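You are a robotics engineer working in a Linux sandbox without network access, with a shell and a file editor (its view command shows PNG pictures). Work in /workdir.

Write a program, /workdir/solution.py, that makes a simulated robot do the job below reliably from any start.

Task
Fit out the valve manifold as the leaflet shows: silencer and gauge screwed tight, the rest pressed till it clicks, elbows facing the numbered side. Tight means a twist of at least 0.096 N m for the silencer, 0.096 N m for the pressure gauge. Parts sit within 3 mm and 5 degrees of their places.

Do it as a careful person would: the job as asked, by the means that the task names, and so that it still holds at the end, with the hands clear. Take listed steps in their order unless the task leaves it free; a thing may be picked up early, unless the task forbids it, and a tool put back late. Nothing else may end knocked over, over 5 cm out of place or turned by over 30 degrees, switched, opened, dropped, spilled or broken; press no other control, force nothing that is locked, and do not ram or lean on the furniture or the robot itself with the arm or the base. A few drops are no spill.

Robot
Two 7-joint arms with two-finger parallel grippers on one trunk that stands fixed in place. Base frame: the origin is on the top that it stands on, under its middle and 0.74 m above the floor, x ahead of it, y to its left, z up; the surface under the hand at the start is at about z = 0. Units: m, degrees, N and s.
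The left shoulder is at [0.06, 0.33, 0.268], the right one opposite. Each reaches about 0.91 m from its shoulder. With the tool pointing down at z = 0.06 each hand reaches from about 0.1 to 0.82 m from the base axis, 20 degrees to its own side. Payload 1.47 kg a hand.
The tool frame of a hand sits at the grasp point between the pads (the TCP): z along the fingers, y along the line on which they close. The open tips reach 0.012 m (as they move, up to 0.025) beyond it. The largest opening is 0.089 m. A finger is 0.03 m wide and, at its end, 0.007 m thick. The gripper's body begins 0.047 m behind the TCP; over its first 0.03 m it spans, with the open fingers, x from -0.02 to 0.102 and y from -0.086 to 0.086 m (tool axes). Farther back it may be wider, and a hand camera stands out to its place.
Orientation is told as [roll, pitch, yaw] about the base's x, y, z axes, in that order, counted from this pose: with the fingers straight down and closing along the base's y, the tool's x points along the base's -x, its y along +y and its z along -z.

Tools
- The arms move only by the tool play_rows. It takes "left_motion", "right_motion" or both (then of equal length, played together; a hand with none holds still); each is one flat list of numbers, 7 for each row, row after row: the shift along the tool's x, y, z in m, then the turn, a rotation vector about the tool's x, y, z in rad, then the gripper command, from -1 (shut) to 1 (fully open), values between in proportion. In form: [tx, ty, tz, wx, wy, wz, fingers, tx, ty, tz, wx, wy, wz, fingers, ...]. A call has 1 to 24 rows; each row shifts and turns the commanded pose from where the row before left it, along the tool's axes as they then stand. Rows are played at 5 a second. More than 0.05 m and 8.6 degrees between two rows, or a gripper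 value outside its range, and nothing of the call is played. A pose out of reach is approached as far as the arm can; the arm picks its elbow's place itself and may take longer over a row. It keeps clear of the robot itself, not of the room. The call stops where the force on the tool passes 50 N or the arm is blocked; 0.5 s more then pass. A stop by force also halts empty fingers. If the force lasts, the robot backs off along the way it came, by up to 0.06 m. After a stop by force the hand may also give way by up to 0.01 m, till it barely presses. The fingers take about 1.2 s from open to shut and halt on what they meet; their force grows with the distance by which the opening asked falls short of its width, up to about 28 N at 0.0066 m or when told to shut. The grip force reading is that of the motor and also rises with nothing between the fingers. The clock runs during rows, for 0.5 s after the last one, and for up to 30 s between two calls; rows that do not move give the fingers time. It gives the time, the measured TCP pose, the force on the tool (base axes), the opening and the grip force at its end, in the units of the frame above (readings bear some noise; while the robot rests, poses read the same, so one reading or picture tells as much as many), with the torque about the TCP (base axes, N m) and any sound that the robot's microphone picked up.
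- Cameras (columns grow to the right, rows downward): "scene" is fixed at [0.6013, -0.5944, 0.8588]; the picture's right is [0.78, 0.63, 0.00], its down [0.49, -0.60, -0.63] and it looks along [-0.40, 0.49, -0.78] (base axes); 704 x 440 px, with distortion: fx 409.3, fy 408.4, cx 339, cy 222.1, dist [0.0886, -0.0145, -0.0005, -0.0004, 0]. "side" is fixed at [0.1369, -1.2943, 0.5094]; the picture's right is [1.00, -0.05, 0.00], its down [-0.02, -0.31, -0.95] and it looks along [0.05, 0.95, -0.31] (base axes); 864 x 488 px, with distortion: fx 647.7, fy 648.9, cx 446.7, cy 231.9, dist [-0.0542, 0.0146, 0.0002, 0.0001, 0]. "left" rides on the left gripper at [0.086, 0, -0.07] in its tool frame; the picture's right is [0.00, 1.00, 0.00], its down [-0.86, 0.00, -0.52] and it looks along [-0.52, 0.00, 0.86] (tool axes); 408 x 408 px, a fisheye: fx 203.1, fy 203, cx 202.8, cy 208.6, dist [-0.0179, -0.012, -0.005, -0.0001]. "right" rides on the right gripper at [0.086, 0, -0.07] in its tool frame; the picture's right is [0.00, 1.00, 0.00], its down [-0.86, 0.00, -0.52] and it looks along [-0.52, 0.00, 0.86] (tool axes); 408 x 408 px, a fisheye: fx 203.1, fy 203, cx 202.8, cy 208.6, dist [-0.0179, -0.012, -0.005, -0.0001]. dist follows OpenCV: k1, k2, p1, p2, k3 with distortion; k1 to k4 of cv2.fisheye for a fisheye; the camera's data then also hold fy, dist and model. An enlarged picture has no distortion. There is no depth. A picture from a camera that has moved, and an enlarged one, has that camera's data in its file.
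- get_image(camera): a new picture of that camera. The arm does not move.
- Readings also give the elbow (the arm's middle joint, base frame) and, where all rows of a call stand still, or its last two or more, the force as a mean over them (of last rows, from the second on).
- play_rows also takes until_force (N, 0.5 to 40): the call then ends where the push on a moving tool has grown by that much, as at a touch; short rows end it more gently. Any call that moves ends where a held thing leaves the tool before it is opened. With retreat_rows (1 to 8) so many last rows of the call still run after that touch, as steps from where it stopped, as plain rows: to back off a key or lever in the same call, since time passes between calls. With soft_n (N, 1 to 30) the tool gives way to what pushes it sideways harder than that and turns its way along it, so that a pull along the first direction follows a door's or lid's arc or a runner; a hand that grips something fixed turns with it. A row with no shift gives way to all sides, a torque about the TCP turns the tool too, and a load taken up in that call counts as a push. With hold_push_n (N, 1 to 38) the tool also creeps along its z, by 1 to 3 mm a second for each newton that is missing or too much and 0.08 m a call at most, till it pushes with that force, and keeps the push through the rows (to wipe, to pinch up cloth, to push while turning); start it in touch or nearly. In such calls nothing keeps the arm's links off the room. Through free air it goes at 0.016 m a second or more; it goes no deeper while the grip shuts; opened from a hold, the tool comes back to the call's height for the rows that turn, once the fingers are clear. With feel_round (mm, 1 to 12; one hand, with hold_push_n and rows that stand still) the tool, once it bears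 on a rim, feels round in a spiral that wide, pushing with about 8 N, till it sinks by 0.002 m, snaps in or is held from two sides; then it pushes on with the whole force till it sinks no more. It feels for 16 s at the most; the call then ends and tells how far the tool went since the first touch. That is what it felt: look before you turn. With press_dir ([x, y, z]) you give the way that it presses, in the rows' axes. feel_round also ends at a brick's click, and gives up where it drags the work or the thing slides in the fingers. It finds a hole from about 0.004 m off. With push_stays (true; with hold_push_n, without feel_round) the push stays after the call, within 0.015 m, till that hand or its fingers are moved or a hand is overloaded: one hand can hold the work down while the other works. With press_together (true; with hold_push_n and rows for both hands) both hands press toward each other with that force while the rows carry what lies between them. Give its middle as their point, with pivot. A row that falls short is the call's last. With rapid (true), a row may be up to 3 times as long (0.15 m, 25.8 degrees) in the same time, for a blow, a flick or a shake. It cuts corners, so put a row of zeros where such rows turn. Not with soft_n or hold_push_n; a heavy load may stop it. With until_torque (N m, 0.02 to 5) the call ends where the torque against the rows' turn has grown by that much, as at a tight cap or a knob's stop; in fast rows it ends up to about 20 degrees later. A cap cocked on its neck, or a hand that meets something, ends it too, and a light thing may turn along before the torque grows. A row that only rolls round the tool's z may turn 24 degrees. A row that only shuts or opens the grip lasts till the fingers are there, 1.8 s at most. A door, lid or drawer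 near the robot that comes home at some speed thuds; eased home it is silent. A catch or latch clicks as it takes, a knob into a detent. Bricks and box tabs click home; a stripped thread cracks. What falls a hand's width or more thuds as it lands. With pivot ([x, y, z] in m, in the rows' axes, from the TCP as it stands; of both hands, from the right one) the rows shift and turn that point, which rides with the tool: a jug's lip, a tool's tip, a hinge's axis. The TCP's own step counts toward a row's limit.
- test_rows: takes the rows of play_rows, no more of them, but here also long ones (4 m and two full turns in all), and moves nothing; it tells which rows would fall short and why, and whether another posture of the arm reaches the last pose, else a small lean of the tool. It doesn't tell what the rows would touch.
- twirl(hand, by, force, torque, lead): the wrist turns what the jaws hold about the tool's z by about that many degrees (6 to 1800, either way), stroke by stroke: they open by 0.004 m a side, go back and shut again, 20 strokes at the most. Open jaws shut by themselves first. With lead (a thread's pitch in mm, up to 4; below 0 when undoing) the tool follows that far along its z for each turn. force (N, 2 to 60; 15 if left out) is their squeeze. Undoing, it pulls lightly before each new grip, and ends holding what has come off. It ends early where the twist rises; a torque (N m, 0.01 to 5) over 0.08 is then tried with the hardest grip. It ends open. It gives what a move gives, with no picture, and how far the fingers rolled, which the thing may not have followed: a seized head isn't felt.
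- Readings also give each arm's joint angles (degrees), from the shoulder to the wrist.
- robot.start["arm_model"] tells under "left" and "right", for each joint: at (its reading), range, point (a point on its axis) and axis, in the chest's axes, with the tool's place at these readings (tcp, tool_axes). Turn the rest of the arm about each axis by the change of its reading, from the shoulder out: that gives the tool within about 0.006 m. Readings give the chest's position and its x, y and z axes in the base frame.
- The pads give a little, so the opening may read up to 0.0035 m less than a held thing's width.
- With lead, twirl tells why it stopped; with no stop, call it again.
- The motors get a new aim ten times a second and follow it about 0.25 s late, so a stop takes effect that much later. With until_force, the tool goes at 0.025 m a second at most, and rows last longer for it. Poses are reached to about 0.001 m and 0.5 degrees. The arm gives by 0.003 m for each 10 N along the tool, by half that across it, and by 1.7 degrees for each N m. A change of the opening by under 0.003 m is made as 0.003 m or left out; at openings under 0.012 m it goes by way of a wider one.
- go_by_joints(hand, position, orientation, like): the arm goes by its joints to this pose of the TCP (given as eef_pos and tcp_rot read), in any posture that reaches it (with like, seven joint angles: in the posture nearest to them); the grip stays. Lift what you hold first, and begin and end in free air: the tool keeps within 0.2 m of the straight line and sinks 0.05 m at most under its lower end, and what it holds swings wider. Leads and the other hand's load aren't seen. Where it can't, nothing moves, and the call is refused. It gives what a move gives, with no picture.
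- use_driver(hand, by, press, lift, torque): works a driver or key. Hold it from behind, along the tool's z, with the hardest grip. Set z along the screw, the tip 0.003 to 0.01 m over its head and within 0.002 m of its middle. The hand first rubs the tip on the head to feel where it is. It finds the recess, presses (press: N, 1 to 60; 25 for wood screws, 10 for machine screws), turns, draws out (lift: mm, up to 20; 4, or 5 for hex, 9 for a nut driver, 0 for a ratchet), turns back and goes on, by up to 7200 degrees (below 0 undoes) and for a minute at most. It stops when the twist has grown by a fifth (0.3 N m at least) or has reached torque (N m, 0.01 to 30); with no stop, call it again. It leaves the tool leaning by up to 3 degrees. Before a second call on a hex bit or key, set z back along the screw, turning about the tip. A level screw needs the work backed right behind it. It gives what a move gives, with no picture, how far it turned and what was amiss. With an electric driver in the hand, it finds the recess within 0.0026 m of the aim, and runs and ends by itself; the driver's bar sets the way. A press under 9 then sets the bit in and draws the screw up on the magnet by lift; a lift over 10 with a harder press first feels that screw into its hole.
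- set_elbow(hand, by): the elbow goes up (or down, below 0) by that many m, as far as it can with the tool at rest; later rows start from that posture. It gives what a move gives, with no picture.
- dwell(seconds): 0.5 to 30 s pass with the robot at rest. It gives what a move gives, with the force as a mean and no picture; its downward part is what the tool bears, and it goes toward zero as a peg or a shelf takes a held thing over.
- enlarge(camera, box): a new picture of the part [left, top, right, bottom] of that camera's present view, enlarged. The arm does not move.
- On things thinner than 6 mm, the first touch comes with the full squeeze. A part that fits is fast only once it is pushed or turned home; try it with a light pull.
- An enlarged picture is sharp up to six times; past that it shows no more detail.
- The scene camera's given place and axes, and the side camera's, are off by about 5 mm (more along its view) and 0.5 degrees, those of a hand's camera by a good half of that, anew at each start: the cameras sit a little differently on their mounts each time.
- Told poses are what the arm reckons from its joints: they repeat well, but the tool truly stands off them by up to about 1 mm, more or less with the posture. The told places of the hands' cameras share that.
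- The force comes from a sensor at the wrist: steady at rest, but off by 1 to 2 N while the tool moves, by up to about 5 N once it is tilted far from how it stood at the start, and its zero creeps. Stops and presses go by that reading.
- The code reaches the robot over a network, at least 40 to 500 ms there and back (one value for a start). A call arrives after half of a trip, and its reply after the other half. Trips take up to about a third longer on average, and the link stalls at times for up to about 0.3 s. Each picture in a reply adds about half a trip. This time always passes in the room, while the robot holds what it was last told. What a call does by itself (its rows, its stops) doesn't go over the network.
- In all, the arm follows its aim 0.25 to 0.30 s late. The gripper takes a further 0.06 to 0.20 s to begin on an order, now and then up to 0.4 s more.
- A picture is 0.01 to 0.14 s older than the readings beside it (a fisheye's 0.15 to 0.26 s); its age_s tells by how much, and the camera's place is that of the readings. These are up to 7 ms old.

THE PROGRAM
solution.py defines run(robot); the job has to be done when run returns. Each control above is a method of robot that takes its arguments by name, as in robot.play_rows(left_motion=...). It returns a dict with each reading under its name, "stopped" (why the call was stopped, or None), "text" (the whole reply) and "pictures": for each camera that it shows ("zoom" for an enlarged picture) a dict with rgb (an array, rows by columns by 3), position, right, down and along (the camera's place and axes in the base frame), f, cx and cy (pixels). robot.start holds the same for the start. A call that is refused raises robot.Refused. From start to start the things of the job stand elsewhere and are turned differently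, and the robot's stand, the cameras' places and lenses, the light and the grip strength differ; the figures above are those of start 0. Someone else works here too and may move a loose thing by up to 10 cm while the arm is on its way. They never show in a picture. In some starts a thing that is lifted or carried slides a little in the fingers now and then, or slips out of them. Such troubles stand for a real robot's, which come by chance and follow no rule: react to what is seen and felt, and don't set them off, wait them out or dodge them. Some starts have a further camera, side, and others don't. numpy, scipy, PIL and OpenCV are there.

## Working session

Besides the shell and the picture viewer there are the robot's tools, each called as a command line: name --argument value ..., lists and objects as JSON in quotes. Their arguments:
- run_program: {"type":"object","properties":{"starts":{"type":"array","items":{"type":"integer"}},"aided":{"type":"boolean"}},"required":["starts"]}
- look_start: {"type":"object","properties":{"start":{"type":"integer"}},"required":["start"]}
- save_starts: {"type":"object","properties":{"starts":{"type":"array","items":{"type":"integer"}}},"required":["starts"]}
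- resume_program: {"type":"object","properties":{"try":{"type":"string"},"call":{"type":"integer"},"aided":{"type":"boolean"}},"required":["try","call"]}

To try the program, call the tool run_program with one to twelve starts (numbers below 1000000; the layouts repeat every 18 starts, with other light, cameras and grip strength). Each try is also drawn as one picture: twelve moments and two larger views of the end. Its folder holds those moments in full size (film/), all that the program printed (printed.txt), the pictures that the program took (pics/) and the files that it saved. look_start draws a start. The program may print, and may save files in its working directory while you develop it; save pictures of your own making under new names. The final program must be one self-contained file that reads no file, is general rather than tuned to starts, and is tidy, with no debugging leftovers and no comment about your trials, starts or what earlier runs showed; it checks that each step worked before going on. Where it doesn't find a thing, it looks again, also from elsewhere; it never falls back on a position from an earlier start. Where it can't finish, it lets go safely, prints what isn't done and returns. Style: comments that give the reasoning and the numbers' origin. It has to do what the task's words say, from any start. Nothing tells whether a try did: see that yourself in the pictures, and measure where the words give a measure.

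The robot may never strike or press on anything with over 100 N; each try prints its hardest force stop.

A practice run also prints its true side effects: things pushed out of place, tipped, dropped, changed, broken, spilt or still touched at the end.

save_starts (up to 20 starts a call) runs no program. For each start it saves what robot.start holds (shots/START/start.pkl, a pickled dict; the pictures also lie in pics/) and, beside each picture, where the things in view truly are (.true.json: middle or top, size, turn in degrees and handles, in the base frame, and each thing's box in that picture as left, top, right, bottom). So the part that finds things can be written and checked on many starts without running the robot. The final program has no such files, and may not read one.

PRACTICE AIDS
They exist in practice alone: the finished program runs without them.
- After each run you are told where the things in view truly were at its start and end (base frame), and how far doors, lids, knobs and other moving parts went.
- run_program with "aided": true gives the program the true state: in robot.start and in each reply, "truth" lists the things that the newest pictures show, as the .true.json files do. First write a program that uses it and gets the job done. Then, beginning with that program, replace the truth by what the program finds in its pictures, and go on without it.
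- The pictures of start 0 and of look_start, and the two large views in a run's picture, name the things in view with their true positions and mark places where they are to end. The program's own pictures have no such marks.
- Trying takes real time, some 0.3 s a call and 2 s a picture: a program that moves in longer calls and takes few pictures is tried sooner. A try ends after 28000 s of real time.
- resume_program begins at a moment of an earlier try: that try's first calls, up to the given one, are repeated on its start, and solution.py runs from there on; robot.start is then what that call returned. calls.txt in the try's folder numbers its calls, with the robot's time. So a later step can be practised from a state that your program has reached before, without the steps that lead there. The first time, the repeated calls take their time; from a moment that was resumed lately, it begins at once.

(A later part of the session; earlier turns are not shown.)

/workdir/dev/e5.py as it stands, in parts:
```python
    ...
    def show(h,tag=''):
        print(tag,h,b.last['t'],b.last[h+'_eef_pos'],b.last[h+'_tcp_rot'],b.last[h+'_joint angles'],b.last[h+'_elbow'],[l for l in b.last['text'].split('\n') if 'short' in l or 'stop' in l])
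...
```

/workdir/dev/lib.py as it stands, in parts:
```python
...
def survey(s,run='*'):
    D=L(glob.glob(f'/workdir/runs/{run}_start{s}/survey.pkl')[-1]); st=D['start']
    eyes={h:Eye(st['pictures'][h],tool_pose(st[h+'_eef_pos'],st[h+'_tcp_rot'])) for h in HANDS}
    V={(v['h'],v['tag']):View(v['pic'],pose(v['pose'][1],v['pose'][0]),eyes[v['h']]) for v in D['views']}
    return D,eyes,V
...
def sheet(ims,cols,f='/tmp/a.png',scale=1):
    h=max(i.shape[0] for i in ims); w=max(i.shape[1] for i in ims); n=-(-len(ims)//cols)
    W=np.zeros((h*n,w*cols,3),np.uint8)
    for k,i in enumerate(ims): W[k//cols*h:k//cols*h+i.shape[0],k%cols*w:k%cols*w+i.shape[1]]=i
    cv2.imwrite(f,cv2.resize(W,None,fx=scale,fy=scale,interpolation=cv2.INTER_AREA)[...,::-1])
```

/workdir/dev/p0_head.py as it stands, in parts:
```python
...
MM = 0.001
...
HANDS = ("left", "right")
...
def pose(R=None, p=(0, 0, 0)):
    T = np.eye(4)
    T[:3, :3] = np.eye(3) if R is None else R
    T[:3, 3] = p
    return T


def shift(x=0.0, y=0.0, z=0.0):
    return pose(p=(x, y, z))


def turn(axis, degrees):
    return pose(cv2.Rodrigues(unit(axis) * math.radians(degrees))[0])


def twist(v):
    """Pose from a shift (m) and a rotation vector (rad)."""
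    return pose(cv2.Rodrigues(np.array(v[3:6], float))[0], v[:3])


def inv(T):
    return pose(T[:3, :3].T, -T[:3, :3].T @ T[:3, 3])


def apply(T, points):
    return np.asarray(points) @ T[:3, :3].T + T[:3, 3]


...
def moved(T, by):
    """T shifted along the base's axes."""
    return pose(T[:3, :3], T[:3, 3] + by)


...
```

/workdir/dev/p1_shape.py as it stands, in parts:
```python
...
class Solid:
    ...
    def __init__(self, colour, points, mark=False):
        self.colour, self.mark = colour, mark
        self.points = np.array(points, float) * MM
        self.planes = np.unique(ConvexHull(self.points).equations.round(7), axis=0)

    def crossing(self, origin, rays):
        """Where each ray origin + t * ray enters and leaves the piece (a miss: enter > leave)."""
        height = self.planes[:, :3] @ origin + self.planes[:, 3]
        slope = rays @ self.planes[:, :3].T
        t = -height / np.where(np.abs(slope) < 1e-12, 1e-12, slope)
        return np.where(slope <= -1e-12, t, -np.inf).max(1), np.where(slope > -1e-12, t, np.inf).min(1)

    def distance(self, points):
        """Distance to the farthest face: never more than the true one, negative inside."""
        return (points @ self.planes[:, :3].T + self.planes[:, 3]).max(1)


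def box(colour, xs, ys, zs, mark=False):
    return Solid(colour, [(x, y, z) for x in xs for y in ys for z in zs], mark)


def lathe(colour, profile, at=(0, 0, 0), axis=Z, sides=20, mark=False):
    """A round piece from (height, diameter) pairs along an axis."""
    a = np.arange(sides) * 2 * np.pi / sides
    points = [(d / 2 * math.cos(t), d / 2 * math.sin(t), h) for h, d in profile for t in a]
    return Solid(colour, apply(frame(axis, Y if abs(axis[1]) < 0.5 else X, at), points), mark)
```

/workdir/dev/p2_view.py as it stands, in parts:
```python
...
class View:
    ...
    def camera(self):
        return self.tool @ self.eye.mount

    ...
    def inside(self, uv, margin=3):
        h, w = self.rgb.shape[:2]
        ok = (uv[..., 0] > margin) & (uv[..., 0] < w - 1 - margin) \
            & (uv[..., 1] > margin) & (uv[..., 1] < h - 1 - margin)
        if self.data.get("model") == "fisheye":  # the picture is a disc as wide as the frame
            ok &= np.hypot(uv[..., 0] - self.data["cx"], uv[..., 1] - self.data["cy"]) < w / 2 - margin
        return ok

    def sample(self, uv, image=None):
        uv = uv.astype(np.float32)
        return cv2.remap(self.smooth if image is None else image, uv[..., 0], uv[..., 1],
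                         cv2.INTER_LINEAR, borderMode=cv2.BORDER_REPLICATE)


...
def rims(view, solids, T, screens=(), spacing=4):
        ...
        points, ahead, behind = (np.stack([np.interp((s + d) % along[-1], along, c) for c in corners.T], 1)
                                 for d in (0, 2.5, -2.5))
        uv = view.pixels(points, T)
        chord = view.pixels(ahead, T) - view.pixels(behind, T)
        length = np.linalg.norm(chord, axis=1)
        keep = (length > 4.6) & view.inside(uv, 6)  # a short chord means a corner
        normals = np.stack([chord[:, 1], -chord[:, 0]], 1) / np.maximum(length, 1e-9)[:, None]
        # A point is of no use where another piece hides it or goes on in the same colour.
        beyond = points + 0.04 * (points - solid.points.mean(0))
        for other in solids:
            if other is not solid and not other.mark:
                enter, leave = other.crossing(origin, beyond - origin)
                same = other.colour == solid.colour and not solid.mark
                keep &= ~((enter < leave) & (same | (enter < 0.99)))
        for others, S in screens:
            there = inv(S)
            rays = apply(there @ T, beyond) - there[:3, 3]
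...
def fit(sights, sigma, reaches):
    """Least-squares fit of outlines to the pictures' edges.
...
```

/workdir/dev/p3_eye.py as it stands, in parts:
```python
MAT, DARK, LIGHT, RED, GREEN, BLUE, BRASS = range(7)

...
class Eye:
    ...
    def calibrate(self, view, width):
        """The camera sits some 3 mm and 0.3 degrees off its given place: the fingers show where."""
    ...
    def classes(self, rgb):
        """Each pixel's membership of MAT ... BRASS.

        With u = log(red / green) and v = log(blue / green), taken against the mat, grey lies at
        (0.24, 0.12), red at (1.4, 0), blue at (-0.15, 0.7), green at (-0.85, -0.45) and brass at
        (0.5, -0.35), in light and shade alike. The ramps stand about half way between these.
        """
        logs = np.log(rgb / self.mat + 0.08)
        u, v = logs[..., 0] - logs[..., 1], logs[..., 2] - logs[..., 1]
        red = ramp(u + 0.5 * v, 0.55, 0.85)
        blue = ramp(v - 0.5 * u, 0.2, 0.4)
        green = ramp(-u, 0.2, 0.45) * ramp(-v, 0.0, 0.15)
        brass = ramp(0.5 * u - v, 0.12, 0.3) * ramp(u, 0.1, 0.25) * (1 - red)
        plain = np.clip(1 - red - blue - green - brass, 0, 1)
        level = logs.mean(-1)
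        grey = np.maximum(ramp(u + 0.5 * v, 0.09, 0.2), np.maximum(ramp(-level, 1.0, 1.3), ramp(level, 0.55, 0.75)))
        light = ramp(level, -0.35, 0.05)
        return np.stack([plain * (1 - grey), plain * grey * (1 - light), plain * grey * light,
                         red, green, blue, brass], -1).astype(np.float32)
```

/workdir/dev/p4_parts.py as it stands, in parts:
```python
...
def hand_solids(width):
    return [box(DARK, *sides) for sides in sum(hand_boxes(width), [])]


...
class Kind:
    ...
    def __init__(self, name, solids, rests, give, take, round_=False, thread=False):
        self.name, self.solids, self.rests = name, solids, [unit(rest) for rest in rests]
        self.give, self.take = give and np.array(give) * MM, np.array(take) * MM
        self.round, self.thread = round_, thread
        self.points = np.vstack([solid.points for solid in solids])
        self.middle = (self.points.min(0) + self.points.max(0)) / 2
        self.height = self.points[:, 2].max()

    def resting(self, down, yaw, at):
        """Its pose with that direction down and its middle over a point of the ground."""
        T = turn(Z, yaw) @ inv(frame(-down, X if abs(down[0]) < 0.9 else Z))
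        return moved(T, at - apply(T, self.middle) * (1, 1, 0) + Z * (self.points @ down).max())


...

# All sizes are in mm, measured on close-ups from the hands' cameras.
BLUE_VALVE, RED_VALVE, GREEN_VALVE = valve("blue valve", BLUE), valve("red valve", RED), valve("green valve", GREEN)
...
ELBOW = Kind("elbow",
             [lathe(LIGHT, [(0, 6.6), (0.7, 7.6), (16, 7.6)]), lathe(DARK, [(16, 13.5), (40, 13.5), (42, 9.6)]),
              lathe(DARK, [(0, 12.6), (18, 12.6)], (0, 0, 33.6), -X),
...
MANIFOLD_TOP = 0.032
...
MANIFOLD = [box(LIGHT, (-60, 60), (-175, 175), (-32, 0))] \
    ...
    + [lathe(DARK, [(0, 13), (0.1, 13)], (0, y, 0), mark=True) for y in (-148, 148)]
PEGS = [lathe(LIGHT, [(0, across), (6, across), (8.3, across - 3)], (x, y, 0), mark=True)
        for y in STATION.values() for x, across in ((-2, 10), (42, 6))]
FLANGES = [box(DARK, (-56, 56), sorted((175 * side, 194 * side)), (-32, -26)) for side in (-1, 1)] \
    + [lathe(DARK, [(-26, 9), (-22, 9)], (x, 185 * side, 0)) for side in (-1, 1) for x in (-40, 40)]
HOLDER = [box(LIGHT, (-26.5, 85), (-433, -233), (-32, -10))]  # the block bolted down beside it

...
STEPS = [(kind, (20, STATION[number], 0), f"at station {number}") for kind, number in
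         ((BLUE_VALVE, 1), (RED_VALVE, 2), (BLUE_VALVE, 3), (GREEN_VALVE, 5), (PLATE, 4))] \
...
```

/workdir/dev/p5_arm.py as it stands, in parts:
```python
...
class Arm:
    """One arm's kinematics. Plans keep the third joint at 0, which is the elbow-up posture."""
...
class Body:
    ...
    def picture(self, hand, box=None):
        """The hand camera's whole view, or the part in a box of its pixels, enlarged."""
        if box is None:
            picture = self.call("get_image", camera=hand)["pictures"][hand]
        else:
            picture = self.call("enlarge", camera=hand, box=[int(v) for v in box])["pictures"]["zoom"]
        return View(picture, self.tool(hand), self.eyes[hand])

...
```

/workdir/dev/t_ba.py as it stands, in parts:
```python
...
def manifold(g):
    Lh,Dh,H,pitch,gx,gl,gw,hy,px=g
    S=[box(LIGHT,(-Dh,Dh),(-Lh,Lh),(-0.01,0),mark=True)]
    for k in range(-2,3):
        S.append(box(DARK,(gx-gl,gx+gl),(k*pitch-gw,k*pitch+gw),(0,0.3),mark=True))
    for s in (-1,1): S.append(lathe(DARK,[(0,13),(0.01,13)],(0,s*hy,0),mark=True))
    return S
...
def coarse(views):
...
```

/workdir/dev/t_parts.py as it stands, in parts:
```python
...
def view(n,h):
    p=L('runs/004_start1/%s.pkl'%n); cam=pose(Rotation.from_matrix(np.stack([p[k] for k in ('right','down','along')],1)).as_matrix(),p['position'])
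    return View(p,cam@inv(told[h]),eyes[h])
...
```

View /tmp/a.png

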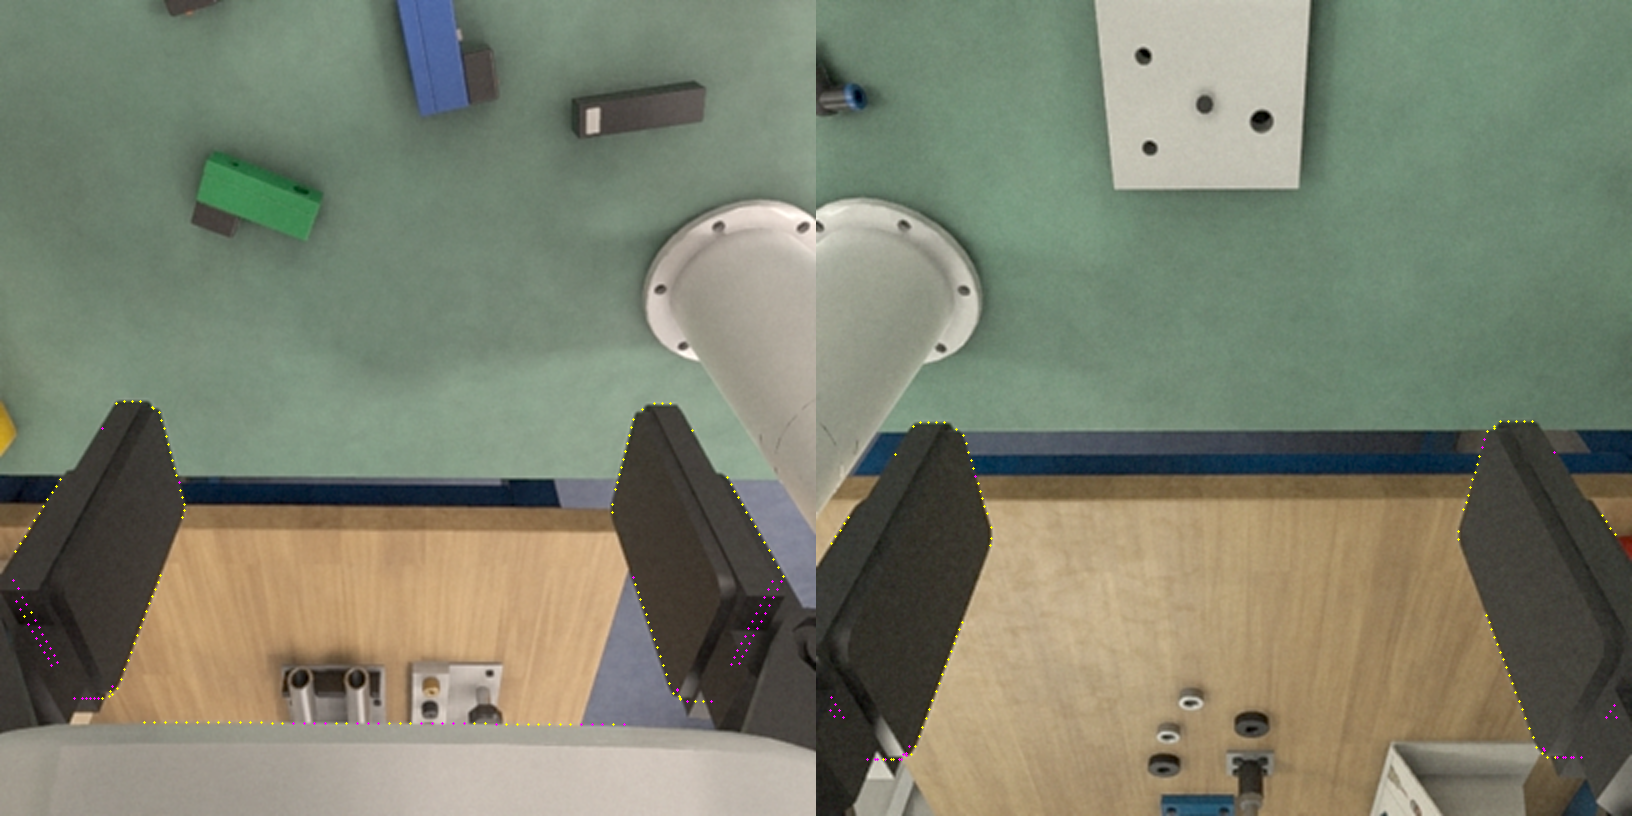

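```bash
cd /workdir; python3 - <<'E'
s=open('dev/p3_eye.py').read()
s=s.replace("MAT, DARK, LIGHT, RED, GREEN, BLUE, BRASS = range(7)","MAT, DARK, LIGHT, RED, GREEN, BLUE, BRASS, STEEL = range(8)")
s=s.replace("membership of MAT ... BRASS.","membership of MAT ... STEEL.")
s=s.replace("""The ramps stand about half way between these.
""","""The ramps stand about half way between these.
        Steel is any grey, and may mirror the mat.
""")
s=s.replace("red, green, blue, brass], -1)","red, green, blue, brass, plain * (0.55 + 0.45 * grey)], -1)")
open('dev/p3_eye.py','w').write(s)
s=open('dev/p4_parts.py').read()
s=s.replace("[lathe(LIGHT, [(0, 6.6)","[lathe(STEEL, [(0, 6.6)")
s=s.replace("MANIFOLD = [box(LIGHT, (-60, 60), (-175, 175), (-32, 0))] \\","MANIFOLD = block((-60, 60), (-175, 175), 0) \\")
s=s.replace("HOLDER = [box(LIGHT, (-26.5, 85), (-433, -233), (-32, -10))]","HOLDER = block((-26.5, 85), (-433, -233), -10)")
s=s.replace("PEGS = [lathe(LIGHT,","PEGS = [lathe(STEEL,")
s=s.replace('''# All sizes are in mm''','''def block(xs, ys, top):
    return [box(STEEL, xs, ys, (-32, top)), box(LIGHT, xs, ys, (top, top + 0.01), mark=True)]


# All sizes are in mm''')
open('dev/p4_parts.py','w').write(s)
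E
cat > dev/p6_world.py <<'E'
# ---------------------------------------------------------------- the bench

class Thing:
    """A part with its pose, the way that it rests and how well the pictures bore it out."""

    def __init__(self, kind, T, down=-Z, score=1.0):
        self.kind, self.pose, self.down, self.score = kind, T, down, score

    @property
    def middle(self):
        return apply(self.pose, self.kind.middle)


class Heights:
    """The height of whatever stands on the table, for each square millimetre."""

    CORNER, SHAPE = np.array([-200, -1000]), (1100, 2000)

    def __init__(self, z=None):
        self.z = np.zeros(self.SHAPE, np.float32) if z is None else z.copy()

    def cells(self, points):
        ij = np.rint(np.asarray(points)[..., :2] / MM).astype(int) - self.CORNER
        return tuple(np.moveaxis(np.clip(ij, 0, np.array(self.SHAPE) - 1), -1, 0))

    def at(self, points):
        return self.z[self.cells(points)]

    def add(self, solids, T):
        for solid in solids:
            i, j = self.cells(apply(T, solid.points))
            grid = np.mgrid[i.min():i.max() + 1, j.min():j.max() + 1].reshape(2, -1)
            ground = np.c_[(grid.T + self.CORNER) * MM, np.zeros(grid.shape[1])]
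            sky = apply(inv(T), ground.mean(0) + 100 * Z)  # so far up that its rays are all but plumb
            enter, leave = solid.crossing(sky, apply(inv(T), ground) - sky)
            self.z[tuple(grid)] = np.maximum(self.z[tuple(grid)], np.where(enter < leave, 100 * (1 - enter), 0))
        return self

    def fits(self, T, points):
        """Whether points of a frame at T all stay above what stands there."""
        points = apply(T, points)
        return bool(np.all(points[:, 2] >= self.at(points)))


class Bench:
    """What stands where."""

    def __init__(self, shoulders):
        self.manifold, self.loose, self.fitted = None, [], []
        # The robot itself: a foot, a bracket and a leaning pole in the middle, and the arms' columns.
        self.robot = [lathe(STEEL, [(0, 104), (60, 104)]), box(DARK, (-120, 80), (-28, 28), (90, 122)),
                      box(DARK, (-120, 15), (-20, 20), (0, 500))] \
            + [lathe(STEEL, profile, (x / MM, y / MM, 0)) for x, y, _ in shoulders
               for profile in ([(0, 128), (14, 128)], [(0, 100), (400, 100)])]
        self.fixed = Heights().add(self.robot, np.eye(4))

    def place(self, millimetres):
        return self.manifold @ shift(*np.array(millimetres) * MM)

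    def standing(self):
        """The manifold and all on it, as (solids, pose)."""
        return [(FLANGES + HOLDER + MANIFOLD + PEGS, self.manifold)] \
            + [(thing.kind.solids, thing.pose) for thing in self.fitted]

    def heights(self, without=None):
        heights = Heights(self.fixed.z)
        for thing in self.fitted + self.loose:
            if thing is not without:
                heights.add(thing.kind.solids, thing.pose)
        return heights


class Chart:
    """A picture's colour classes redrawn on the table's plane, a pixel to the millimetre."""

    def __init__(self, view, width):
        self.view, self.lens = view, view.camera[:3, 3]
        # Beyond 55 degrees from the plumb line things hide one another and grow too coarse.
        around = np.mgrid[-1:1:150j, -1:1:150j].reshape(2, -1).T
        around = around[np.hypot(*around.T) < 1] * 1.43 * self.lens[2] + self.lens[:2]
        around = around[view.inside(view.pixels(np.c_[around, np.zeros(len(around))]))] / MM
        self.corner = np.floor(around.min(0)).astype(int)
        size = np.ceil(np.ptp(around, axis=0) / 4).astype(int)
        ground = self.ground(np.moveaxis(np.mgrid[:4 * size[0], :4 * size[1]], 0, -1))
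        uv = view.pixels(ground)
        classes = view.eye.classes(view.smooth)
        self.classes = np.concatenate([view.sample(uv, classes[..., k:k + 4].copy()) for k in (0, 4)], -1)
        origin = view.eye.mount[:3, 3]
        rays = apply(inv(view.tool), ground[2::4, 2::4].reshape(-1, 3)) - origin
        hidden = np.zeros(len(rays), bool)
        for solid in hand_solids(width):
            enter, leave = solid.crossing(origin, rays)
            hidden |= (enter < leave) & (enter > 0.05 * MM / self.lens[2]) & (solid.distance(origin[None]) > 0.01)
        hidden = cv2.dilate(hidden.reshape(size).astype(np.uint8), np.ones((3, 3))).repeat(4, 0).repeat(4, 1)
        self.seen = view.inside(uv) & (hidden == 0) \
            & (np.linalg.norm(ground - self.lens, axis=-1) < 1.74 * self.lens[2])

    def ground(self, ij, z=0.0):
        """The points at height z that these pixels show."""
        points = np.concatenate([(ij + self.corner) * MM, np.zeros(np.shape(ij)[:-1] + (1,))], -1)
        return points + (self.lens - points) * z / self.lens[2]

    def pixels(self, points):
        rays = points - self.lens
        return (self.lens[:2] - rays[..., :2] * self.lens[2] / np.minimum(rays[..., 2:], -0.02)) / MM - self.corner

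    def paint(self, image, solids, T, corner=(0, 0)):
        """Draw the solids' classes, the far ones first and the marks that face the camera last."""
        lens = apply(inv(T), self.lens)
        for solid in sorted(solids, key=lambda s: (s.mark, 0 if s.mark else -np.linalg.norm(s.middle - lens))):
            if not solid.mark or lens[2] > solid.middle[2]:
                ji = (self.pixels(apply(T, solid.points)) - corner)[:, ::-1]
                cv2.fillConvexPoly(image, cv2.convexHull(np.rint(ji * 8).astype(np.int32)), solid.colour, shift=3)
        return image

    def onto(self, image, corner, shape):
        """An image of this chart's size, cut or padded to another window of the table."""
        offset = (self.corner - corner)[::-1]
        return cv2.warpAffine(image.astype(np.float32), np.c_[np.eye(2), offset], tuple(shape[::-1]))


def opened(mask, across):
    """What is left of a mask where a disc that wide (px) fits into it."""
    core = cv2.distanceTransform(mask.astype(np.uint8), cv2.DIST_L2, 5) > across / 2
    return cv2.distanceTransform((~core).astype(np.uint8), cv2.DIST_L2, 5) <= across / 2 + 1


def mosaic(charts, value):
    """The mean of value(classes) over the charts that see each cell of the table, and where any does."""
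    window = Heights.CORNER, Heights.SHAPE
    count = sum(chart.onto(chart.seen, *window) for chart in charts)
    total = sum(chart.onto(chart.seen * value(chart.classes), *window) for chart in charts)
    return total / np.maximum(count, 1), count > 0


E
cat > dev/p7_find.py <<'E'
# ---------------------------------------------------------------- finding things

def refit(solids, T, about, views, sigma, reaches, screens=()):
    """The pose near T that fits the pictures best, and the share of the outlines found.

    sigma: how far it may be off along and round the base's axes (mm, degrees), turning about a point.
    """
    def place(x):
        return shift(*about) @ twist(x) @ shift(*-about) @ T

    x, share = fit([(view, solids, lambda x, C=inv(view.camera): C @ place(x),
                     [(others, inv(view.camera) @ S) for others, S in screens]) for view in views],
                   np.r_[np.array(sigma[:3]) * MM, np.radians(sigma[3:])], reaches)
    return place(x), share


def find_manifold(charts):
    """The manifold's pose from its light top with five dark gaskets, or None."""
    found = []
    for chart in charts:
        contrast = cv2.resize(chart.seen * (chart.classes[..., LIGHT] - chart.classes[..., DARK]),
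                              None, fx=0.5, fy=0.5, interpolation=cv2.INTER_AREA)
        contrast = cv2.copyMakeBorder(contrast, *[60] * 4, cv2.BORDER_CONSTANT)
        for yaw in range(-20, 21, 4):
            T = shift(*chart.lens[:2], MANIFOLD_TOP) @ turn(Z, yaw)
            middle = chart.pixels(T[:3, 3])
            drawn = chart.paint(np.zeros((280, 440), np.uint8), MANIFOLD[1:], T, middle - (140, 220))[::2, ::2]
            pattern = (drawn == LIGHT) - 4.0 * (drawn == DARK) - 0.5 * (drawn == MAT)
            match = cv2.matchTemplate(contrast, pattern.astype(np.float32), cv2.TM_CCORR)
            at = 2 * (np.array(np.unravel_index(match.argmax(), match.shape)) + (70, 110) - 60)
            found.append((match.max(), pose(T[:3, :3], chart.ground(at, MANIFOLD_TOP))))
    T = max(found, key=lambda f: f[0])[1]
    T, share = refit(MANIFOLD[1:], T, T[:3, 3], [chart.view for chart in charts],
                     (10, 10, 0.5, 0.1, 0.1, 3), (8, 5, 3, 2))
    return T if share > 0.5 else None


def furniture(charts, bench):
    """Heights for the large things beyond the manifold: the leaflet, a bin, a carton.

    Each is taken to rise from its near edge as the leaflet does, at 60 degrees and to 0.27 m.
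    """
    mat, seen = mosaic(charts, lambda classes: classes[..., MAT])
    known = cv2.dilate((bench.fixed.z > 0).astype(np.uint8), np.ones((31, 31))) > 0
    large = opened((mat < 0.2) & ~known, 70)
    large[:bench.fixed.cells(bench.place((100, 0, 0))[:3, 3])[0]] = False
    large = cv2.dilate(large.astype(np.uint8), np.ones((1, 21))) > 0  # the disc has rounded the corners
    return large * np.minimum(0.015 + 1.73 * MM * np.cumsum(large, 0), 0.27).astype(np.float32)


def best_match(chart, gain, window, kind, at):
    """The pose of that kind of part that accounts for most of a window of the chart."""
    colours = sorted({solid.colour for solid in kind.solids})
    gain = np.ascontiguousarray(gain[window][..., colours])
    best = (0, None)
    for rank, down in enumerate(kind.rests):
        for yaw in [0] if kind.round and abs(down[2]) == 1 else range(0, 360, 12):
            T = kind.resting(down, yaw, at)
            outline = chart.pixels(apply(T, kind.points))
            corner = np.floor(outline.min(0))
            drawn = chart.paint(np.zeros(np.ceil(outline.max(0) - corner).astype(int) + 1, np.uint8),
                                kind.solids, T, corner)
            if np.any(drawn.shape > np.array(gain.shape[:2])):
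                continue
            match = cv2.matchTemplate(gain, (drawn[..., None] == colours).astype(np.float32), cv2.TM_CCORR)
            total = match.max() * (1 - 0.02 * rank)  # where two fit alike, the usual rest wins
            if total > best[0]:
                found = np.unravel_index(match.argmax(), match.shape) + np.array([w.start for w in window])
                level = apply(T, kind.middle)[2]
                by = chart.ground(found, level) - chart.ground(corner, level)
                best = (total, Thing(kind, moved(T, by), down, match.max() / np.count_nonzero(drawn)))
    return best


def find_parts(chart, bench, kinds):
    """The loose parts of these kinds that a chart shows.

    Wherever it differs from the bare bench, the part is put that explains most of the
    difference, and so on until nothing is left. Then each outline is fitted to the picture.
    """
    expected = np.zeros(chart.seen.shape, np.uint8)
    for solids, T in bench.standing():
        chart.paint(expected, solids, T)
    modelled = cv2.dilate(expected, np.ones((9, 9))) > 0
    # Whatever else is wider than any part is furniture, floor or the robot.
    usable = chart.seen & ~cv2.dilate(
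        opened((chart.classes[..., MAT] < 0.5) & ~modelled & chart.seen, 66).astype(np.uint8), np.ones((7, 7))).astype(bool)
    usable &= modelled | (cv2.blur(chart.seen * chart.classes[..., MAT], (101, 101)) > 0.12)
    explained = np.take_along_axis(chart.classes, expected[..., None], -1)
    gain = (chart.classes - explained) * usable[..., None]
    left = opened(usable & (explained[..., 0] < 0.5), 5)
    things = []
    while True:
        count, labels, stats, middles = cv2.connectedComponentsWithStats(left.astype(np.uint8))
        label = 1 + stats[1:, 4].argmax() if count > 1 else 0
        if not label or stats[label, 4] < 120:
            return things
        blob = labels == label
        j, i, wide, high = stats[label, :4]
        window = np.s_[max(i - 35, 0):i + high + 35, max(j - 35, 0):j + wide + 35]
        at = chart.ground(middles[label, ::-1], 0.01) * (1, 1, 0)
        for level in (0.022, MANIFOLD_TOP):  # a part that fell may lie on the holder or the manifold
            above = chart.ground(middles[label, ::-1], level + 0.007)
            if abs(bench.fixed.at(above) - level) < 0.009:
                at = above * (1, 1, 0) + level * Z
        area = chart.classes[blob].sum(0)
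        total, thing = max([best_match(chart, gain, window, kind, at) for kind in kinds
                            if area[kind.colour] > kind.least] + [(0, None)], key=lambda match: match[0])
        if total < 80:
            left &= ~blob
            continue
        taken = cv2.dilate(chart.paint(np.zeros_like(expected), thing.kind.solids, thing.pose), np.ones((5, 5))) > 0
        left &= ~(taken if (taken & blob).any() else blob)
        gain[taken] = np.minimum(gain[taken], 0)
        if thing.score > 0.35:
            scale = chart.view.data["f"] * MM / np.linalg.norm(thing.middle - chart.lens)  # pixels per mm
            thing.pose, share = refit(thing.kind.solids, thing.pose, thing.middle, [chart.view],
                                      (4, 4, 0.3, 1, 1, 10), np.maximum(scale * np.array([4, 2, 1, 0.5]), 2),
                                      bench.standing()[:1])
            thing.match,thing.share=thing.score,share
            thing.score *= share
            things.append(thing)


E
python3 - <<'E'
s=open('/workdir/dev/p1_shape.py').read()
s=s.replace("        self.planes = np.unique","        self.middle = self.points.mean(0)\n        self.planes = np.unique")
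open('/workdir/dev/p1_shape.py','w').write(s)
s=open('/workdir/dev/p2_view.py').read()
s=s.replace("solid.points.mean(0)","solid.middle")
open('/workdir/dev/p2_view.py','w').write(s)
s=open('/workdir/dev/p4_parts.py').read()
s=s.replace('''        self.height = self.points[:, 2].max()
''','''        self.height = self.points[:, 2].max()
        # Its main colour, and a third of the least area (mm2) that this covers in any view.
        bulk = max(solids, key=lambda solid: ConvexHull(solid.points).volume)
        self.colour, self.least = bulk.colour, np.prod(np.sort(np.ptp(bulk.points, axis=0) / MM)[:2]) / 3
''')
open('/workdir/dev/p4_parts.py','w').write(s)
E
cat > dev/t_find.py <<'E'
exec(open('/workdir/dev/lib.py').read())
np.set_printoptions(suppress=True,linewidth=150)
KINDS=list(dict.fromkeys(k for k,_,_ in STEPS))
def world(s):
    D,eyes,V=survey(s); st=D['start']
    for h,e in eyes.items(): e.calibrate(V[h,'fingers'],0.0888)
    t=time.time(); charts=[Chart(v,0.0888) for (h,tag),v in V.items() if tag[0]=='s']; t1=time.time()
    B=Bench([Arm(st,h).shoulder for h in HANDS]); B.manifold=find_manifold(charts); t2=time.time()
    B.fixed.add(*B.standing()[0]); B.fixed.z=np.maximum(B.fixed.z,furniture(charts,B)); t3=time.time()
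    return D,charts,B,(t1-t,t2-t1,t3-t2)
def truth(s): 
    out={}
    for f in glob.glob(f'/workdir/shots/{s%18}/pics/*.true.json'):
        for t in json.load(open(f))['things']: out[t['name'],tuple(np.round(t['centre'],2))]=t
    return list(out.values())
if __name__=='__main__':
  ims=[]
  for s in map(int,sys.argv[1:]):
    D,charts,B,tt=world(s); t=time.time(); TR=truth(s)
    found=[(th,k) for k,c in enumerate(charts) for th in find_parts(c,B,KINDS)]
    print('==',s,(B.manifold[:3,3]*1000).round(1),np.round(tt,1),round(time.time()-t,1))
    groups={}
    for th,k in found:
        tr=min(TR,key=lambda t:np.linalg.norm(th.middle-t['centre'])); d=np.linalg.norm(th.middle-tr['centre'])
        ok=d<0.012 and th.kind.name.split()[-1] in tr['name']
        groups.setdefault((tr['name'],tuple(tr['centre'])) if ok else 'FALSE',[]).append('%s %.2f/%.2f %s'%(k,th.match,th.share,'%.0f r%d'%(d*1000,[i for i,r in enumerate(th.kind.rests) if r is th.down][0]) if ok else th.kind.name+str(th.middle[:2].round(2))))
    print(len([g for g in groups if g!='FALSE']),'found')
    for g,v in groups.items(): print('  ',g if g=='FALSE' else g[0][:9],' | '.join(v))
    m=np.clip(B.fixed.z/0.27,0,1)**0.5; mat,seen=mosaic(charts,lambda c:c[...,MAT])
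    ims.append((np.stack([m,mat*0.6,~seen*0.6],-1)*255).astype(np.uint8)[::-1,::-1])
  sheet(ims,2,scale=0.45)
E
python3 dev/t_find.py 53 51
```

```text
== 53 [251.  178.7  31.8] [1.6 0.5 0.2] 25.0
11 found
   solenoid  0 0.80/0.95 2 r0 | 2 0.79/1.00 2 r0 | 4 0.52/0.82 6 r0
   solenoid  0 0.64/0.96 2 r0 | 2 0.49/0.95 3 r0
   solenoid  0 0.81/1.00 1 r0 | 2 0.77/1.00 3 r0 | 4 0.73/0.95 8 r0
   solenoid  0 0.70/0.94 0 r0 | 2 0.65/0.97 2 r0 | 4 0.46/0.91 5 r0
   blanking  0 0.48/0.98 2 r0
   FALSE 2 0.60/0.20 elbow[0.16 0.83] | 2 0.56/0.00 elbow[0.39 0.84] | 2 0.50/0.00 elbow[0.21 0.84] | 2 0.37/0.57 elbow[0.23 0.57] | 4 0.82/0.24 blanking plate[0.02 0.02] | 4 0.35/0.00 elbow[0.24 0.58] | 4 0.37/0.35 elbow[0.02 0.03] | 5 0.68/0.33 gauge[ 0.01 -0.03]
   elbow fit 2 0.37/0.90 1 r0 | 4 0.45/1.00 3 r0
   pressure  4 0.66/0.80 2 r1 | 5 0.54/0.79 1 r1
   port stop 4 0.79/1.00 1 r0 | 5 0.68/0.00 1 r0
   silencer 4 0.91/1.00 2 r0
   elbow fit 4 0.54/1.00 2 r0
   elbow fit 5 0.36/0.78 1 r0
== 51 [ 248.8 -220.1   31.6] [1.7 0.4 0.2] 23.7
12 found
   FALSE 1 0.64/0.69 blanking plate[ 0.51 -0.88] | 1 0.38/0.39 blue valve[ 0.05 -0.89] | 2 0.41/0.00 silencer[0.77 0.37] | 2 0.35/0.00 silencer[0.62 0.26] | 3 0.48/0.00 stopper[ 0.41 -0.17] | 4 0.73/0.18 blanking plate[0.02 0.02] | 4 0.42/0.85 blanking plate[0.54 0.44] | 5 0.81/0.36 blanking plate[ 0.01 -0.01]
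   pressure  1 0.58/0.88 2 r1 | 3 0.67/0.85 2 r1 | 5 0.63/0.72 4 r1
   elbow fit 1 0.53/0.57 1 r0 | 3 0.37/0.71 2 r0
   port stop 1 0.76/1.00 1 r0 | 3 0.63/0.00 3 r0
   silencer 1 0.58/0.83 9 r0 | 3 0.87/1.00 3 r0 | 5 0.84/1.00 4 r0
   elbow fit 1 0.44/0.90 2 r0
   solenoid  2 0.80/1.00 1 r0 | 4 0.81/0.86 1 r0
   elbow fit 3 0.75/0.64 1 r0 | 5 0.70/0.70 2 r0
   elbow fit 3 0.49/0.57 7 r0
   solenoid  4 0.85/1.00 0 r0
   solenoid  4 0.55/0.93 1 r0
   blanking  4 0.52/0.93 2 r1 | 5 0.49/0.75 1 r0
   solenoid  5 0.83/1.00 1 r0
```

View /tmp/a.png

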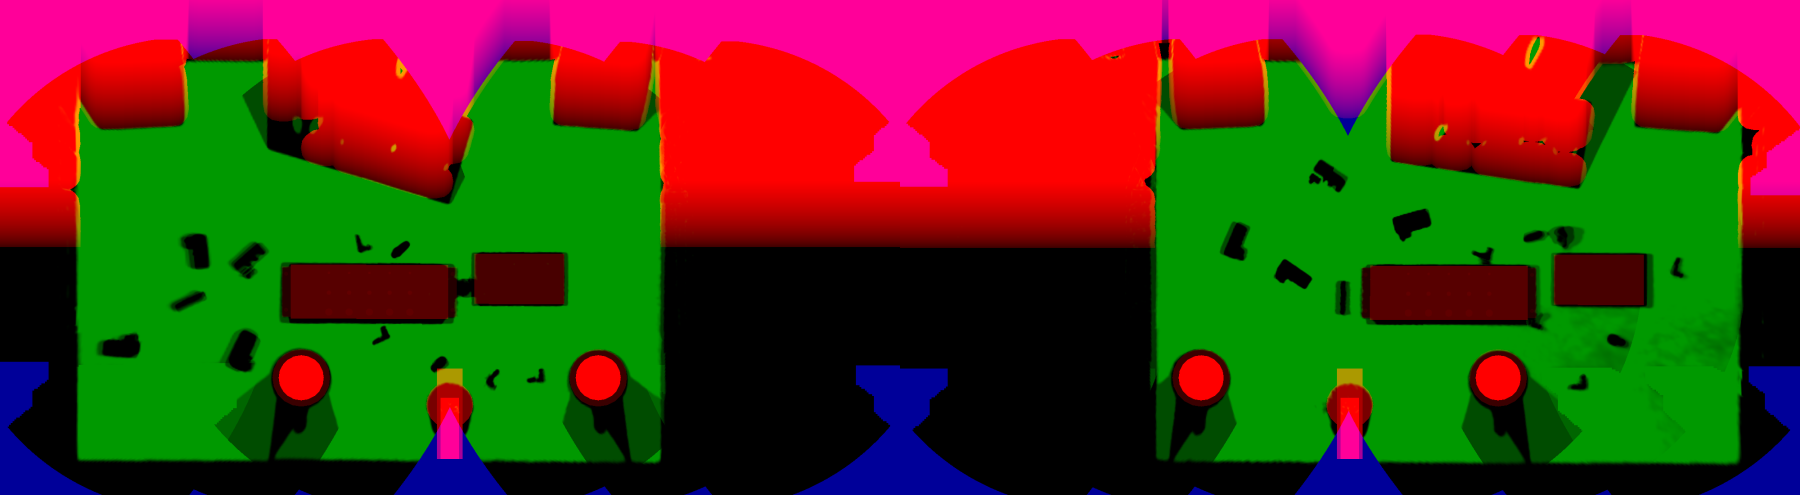

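```bash
cd /workdir; cat > /tmp/t.py <<'E'
exec(open('/workdir/dev/t_find.py').read().split('\nif __name__')[0])
ims=[]
for s in (53,51,46,47):
    D,eyes,V=survey(s); TR=[t for t in truth(s) if t['name'] in ('blanking plate','elbow fitting','pressure gauge')][:6]
    print(s,[e.mat.round() for e in eyes.values()])
    a=[];b=[]
    for t in TR:
        vs=[v for (h,tag),v in V.items() if tag[0]=='s' and v.inside(v.pixels(np.array(t['centre'])),12) and v.pixels(np.array(t['centre']))[1]<235]
        if not vs: continue
        v=min(vs,key=lambda v:np.linalg.norm(v.camera[:3,3]-t['centre']))
        g=np.moveaxis(np.mgrid[-50:50:0.7,-50:50:0.7],0,-1)*MM; uv=v.pixels(np.concatenate([g,0*g[...,:1]],-1)+t['centre'])
        rgb=v.sample(uv,v.rgb); c=v.eye.classes(v.sample(uv))
        a.append(np.hstack([np.clip(255*(rgb/255)**.75,0,255),c[...,:7]@PAL]).astype(np.uint8))
    ims+=a+[a[0]*0]*(6-len(a))
sheet(ims,6)
E
python3 /tmp/t.py
```

```text
53 [array([ 81., 103.,  83.], dtype=float32), array([ 77., 100.,  80.], dtype=float32)]
51 [array([ 91., 112.,  89.], dtype=float32), array([103., 130., 105.], dtype=float32)]
46 [array([78., 95., 82.], dtype=float32), array([ 76., 100.,  86.], dtype=float32)]
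47 [array([76., 93., 77.], dtype=float32), array([70., 89., 75.], dtype=float32)]
```

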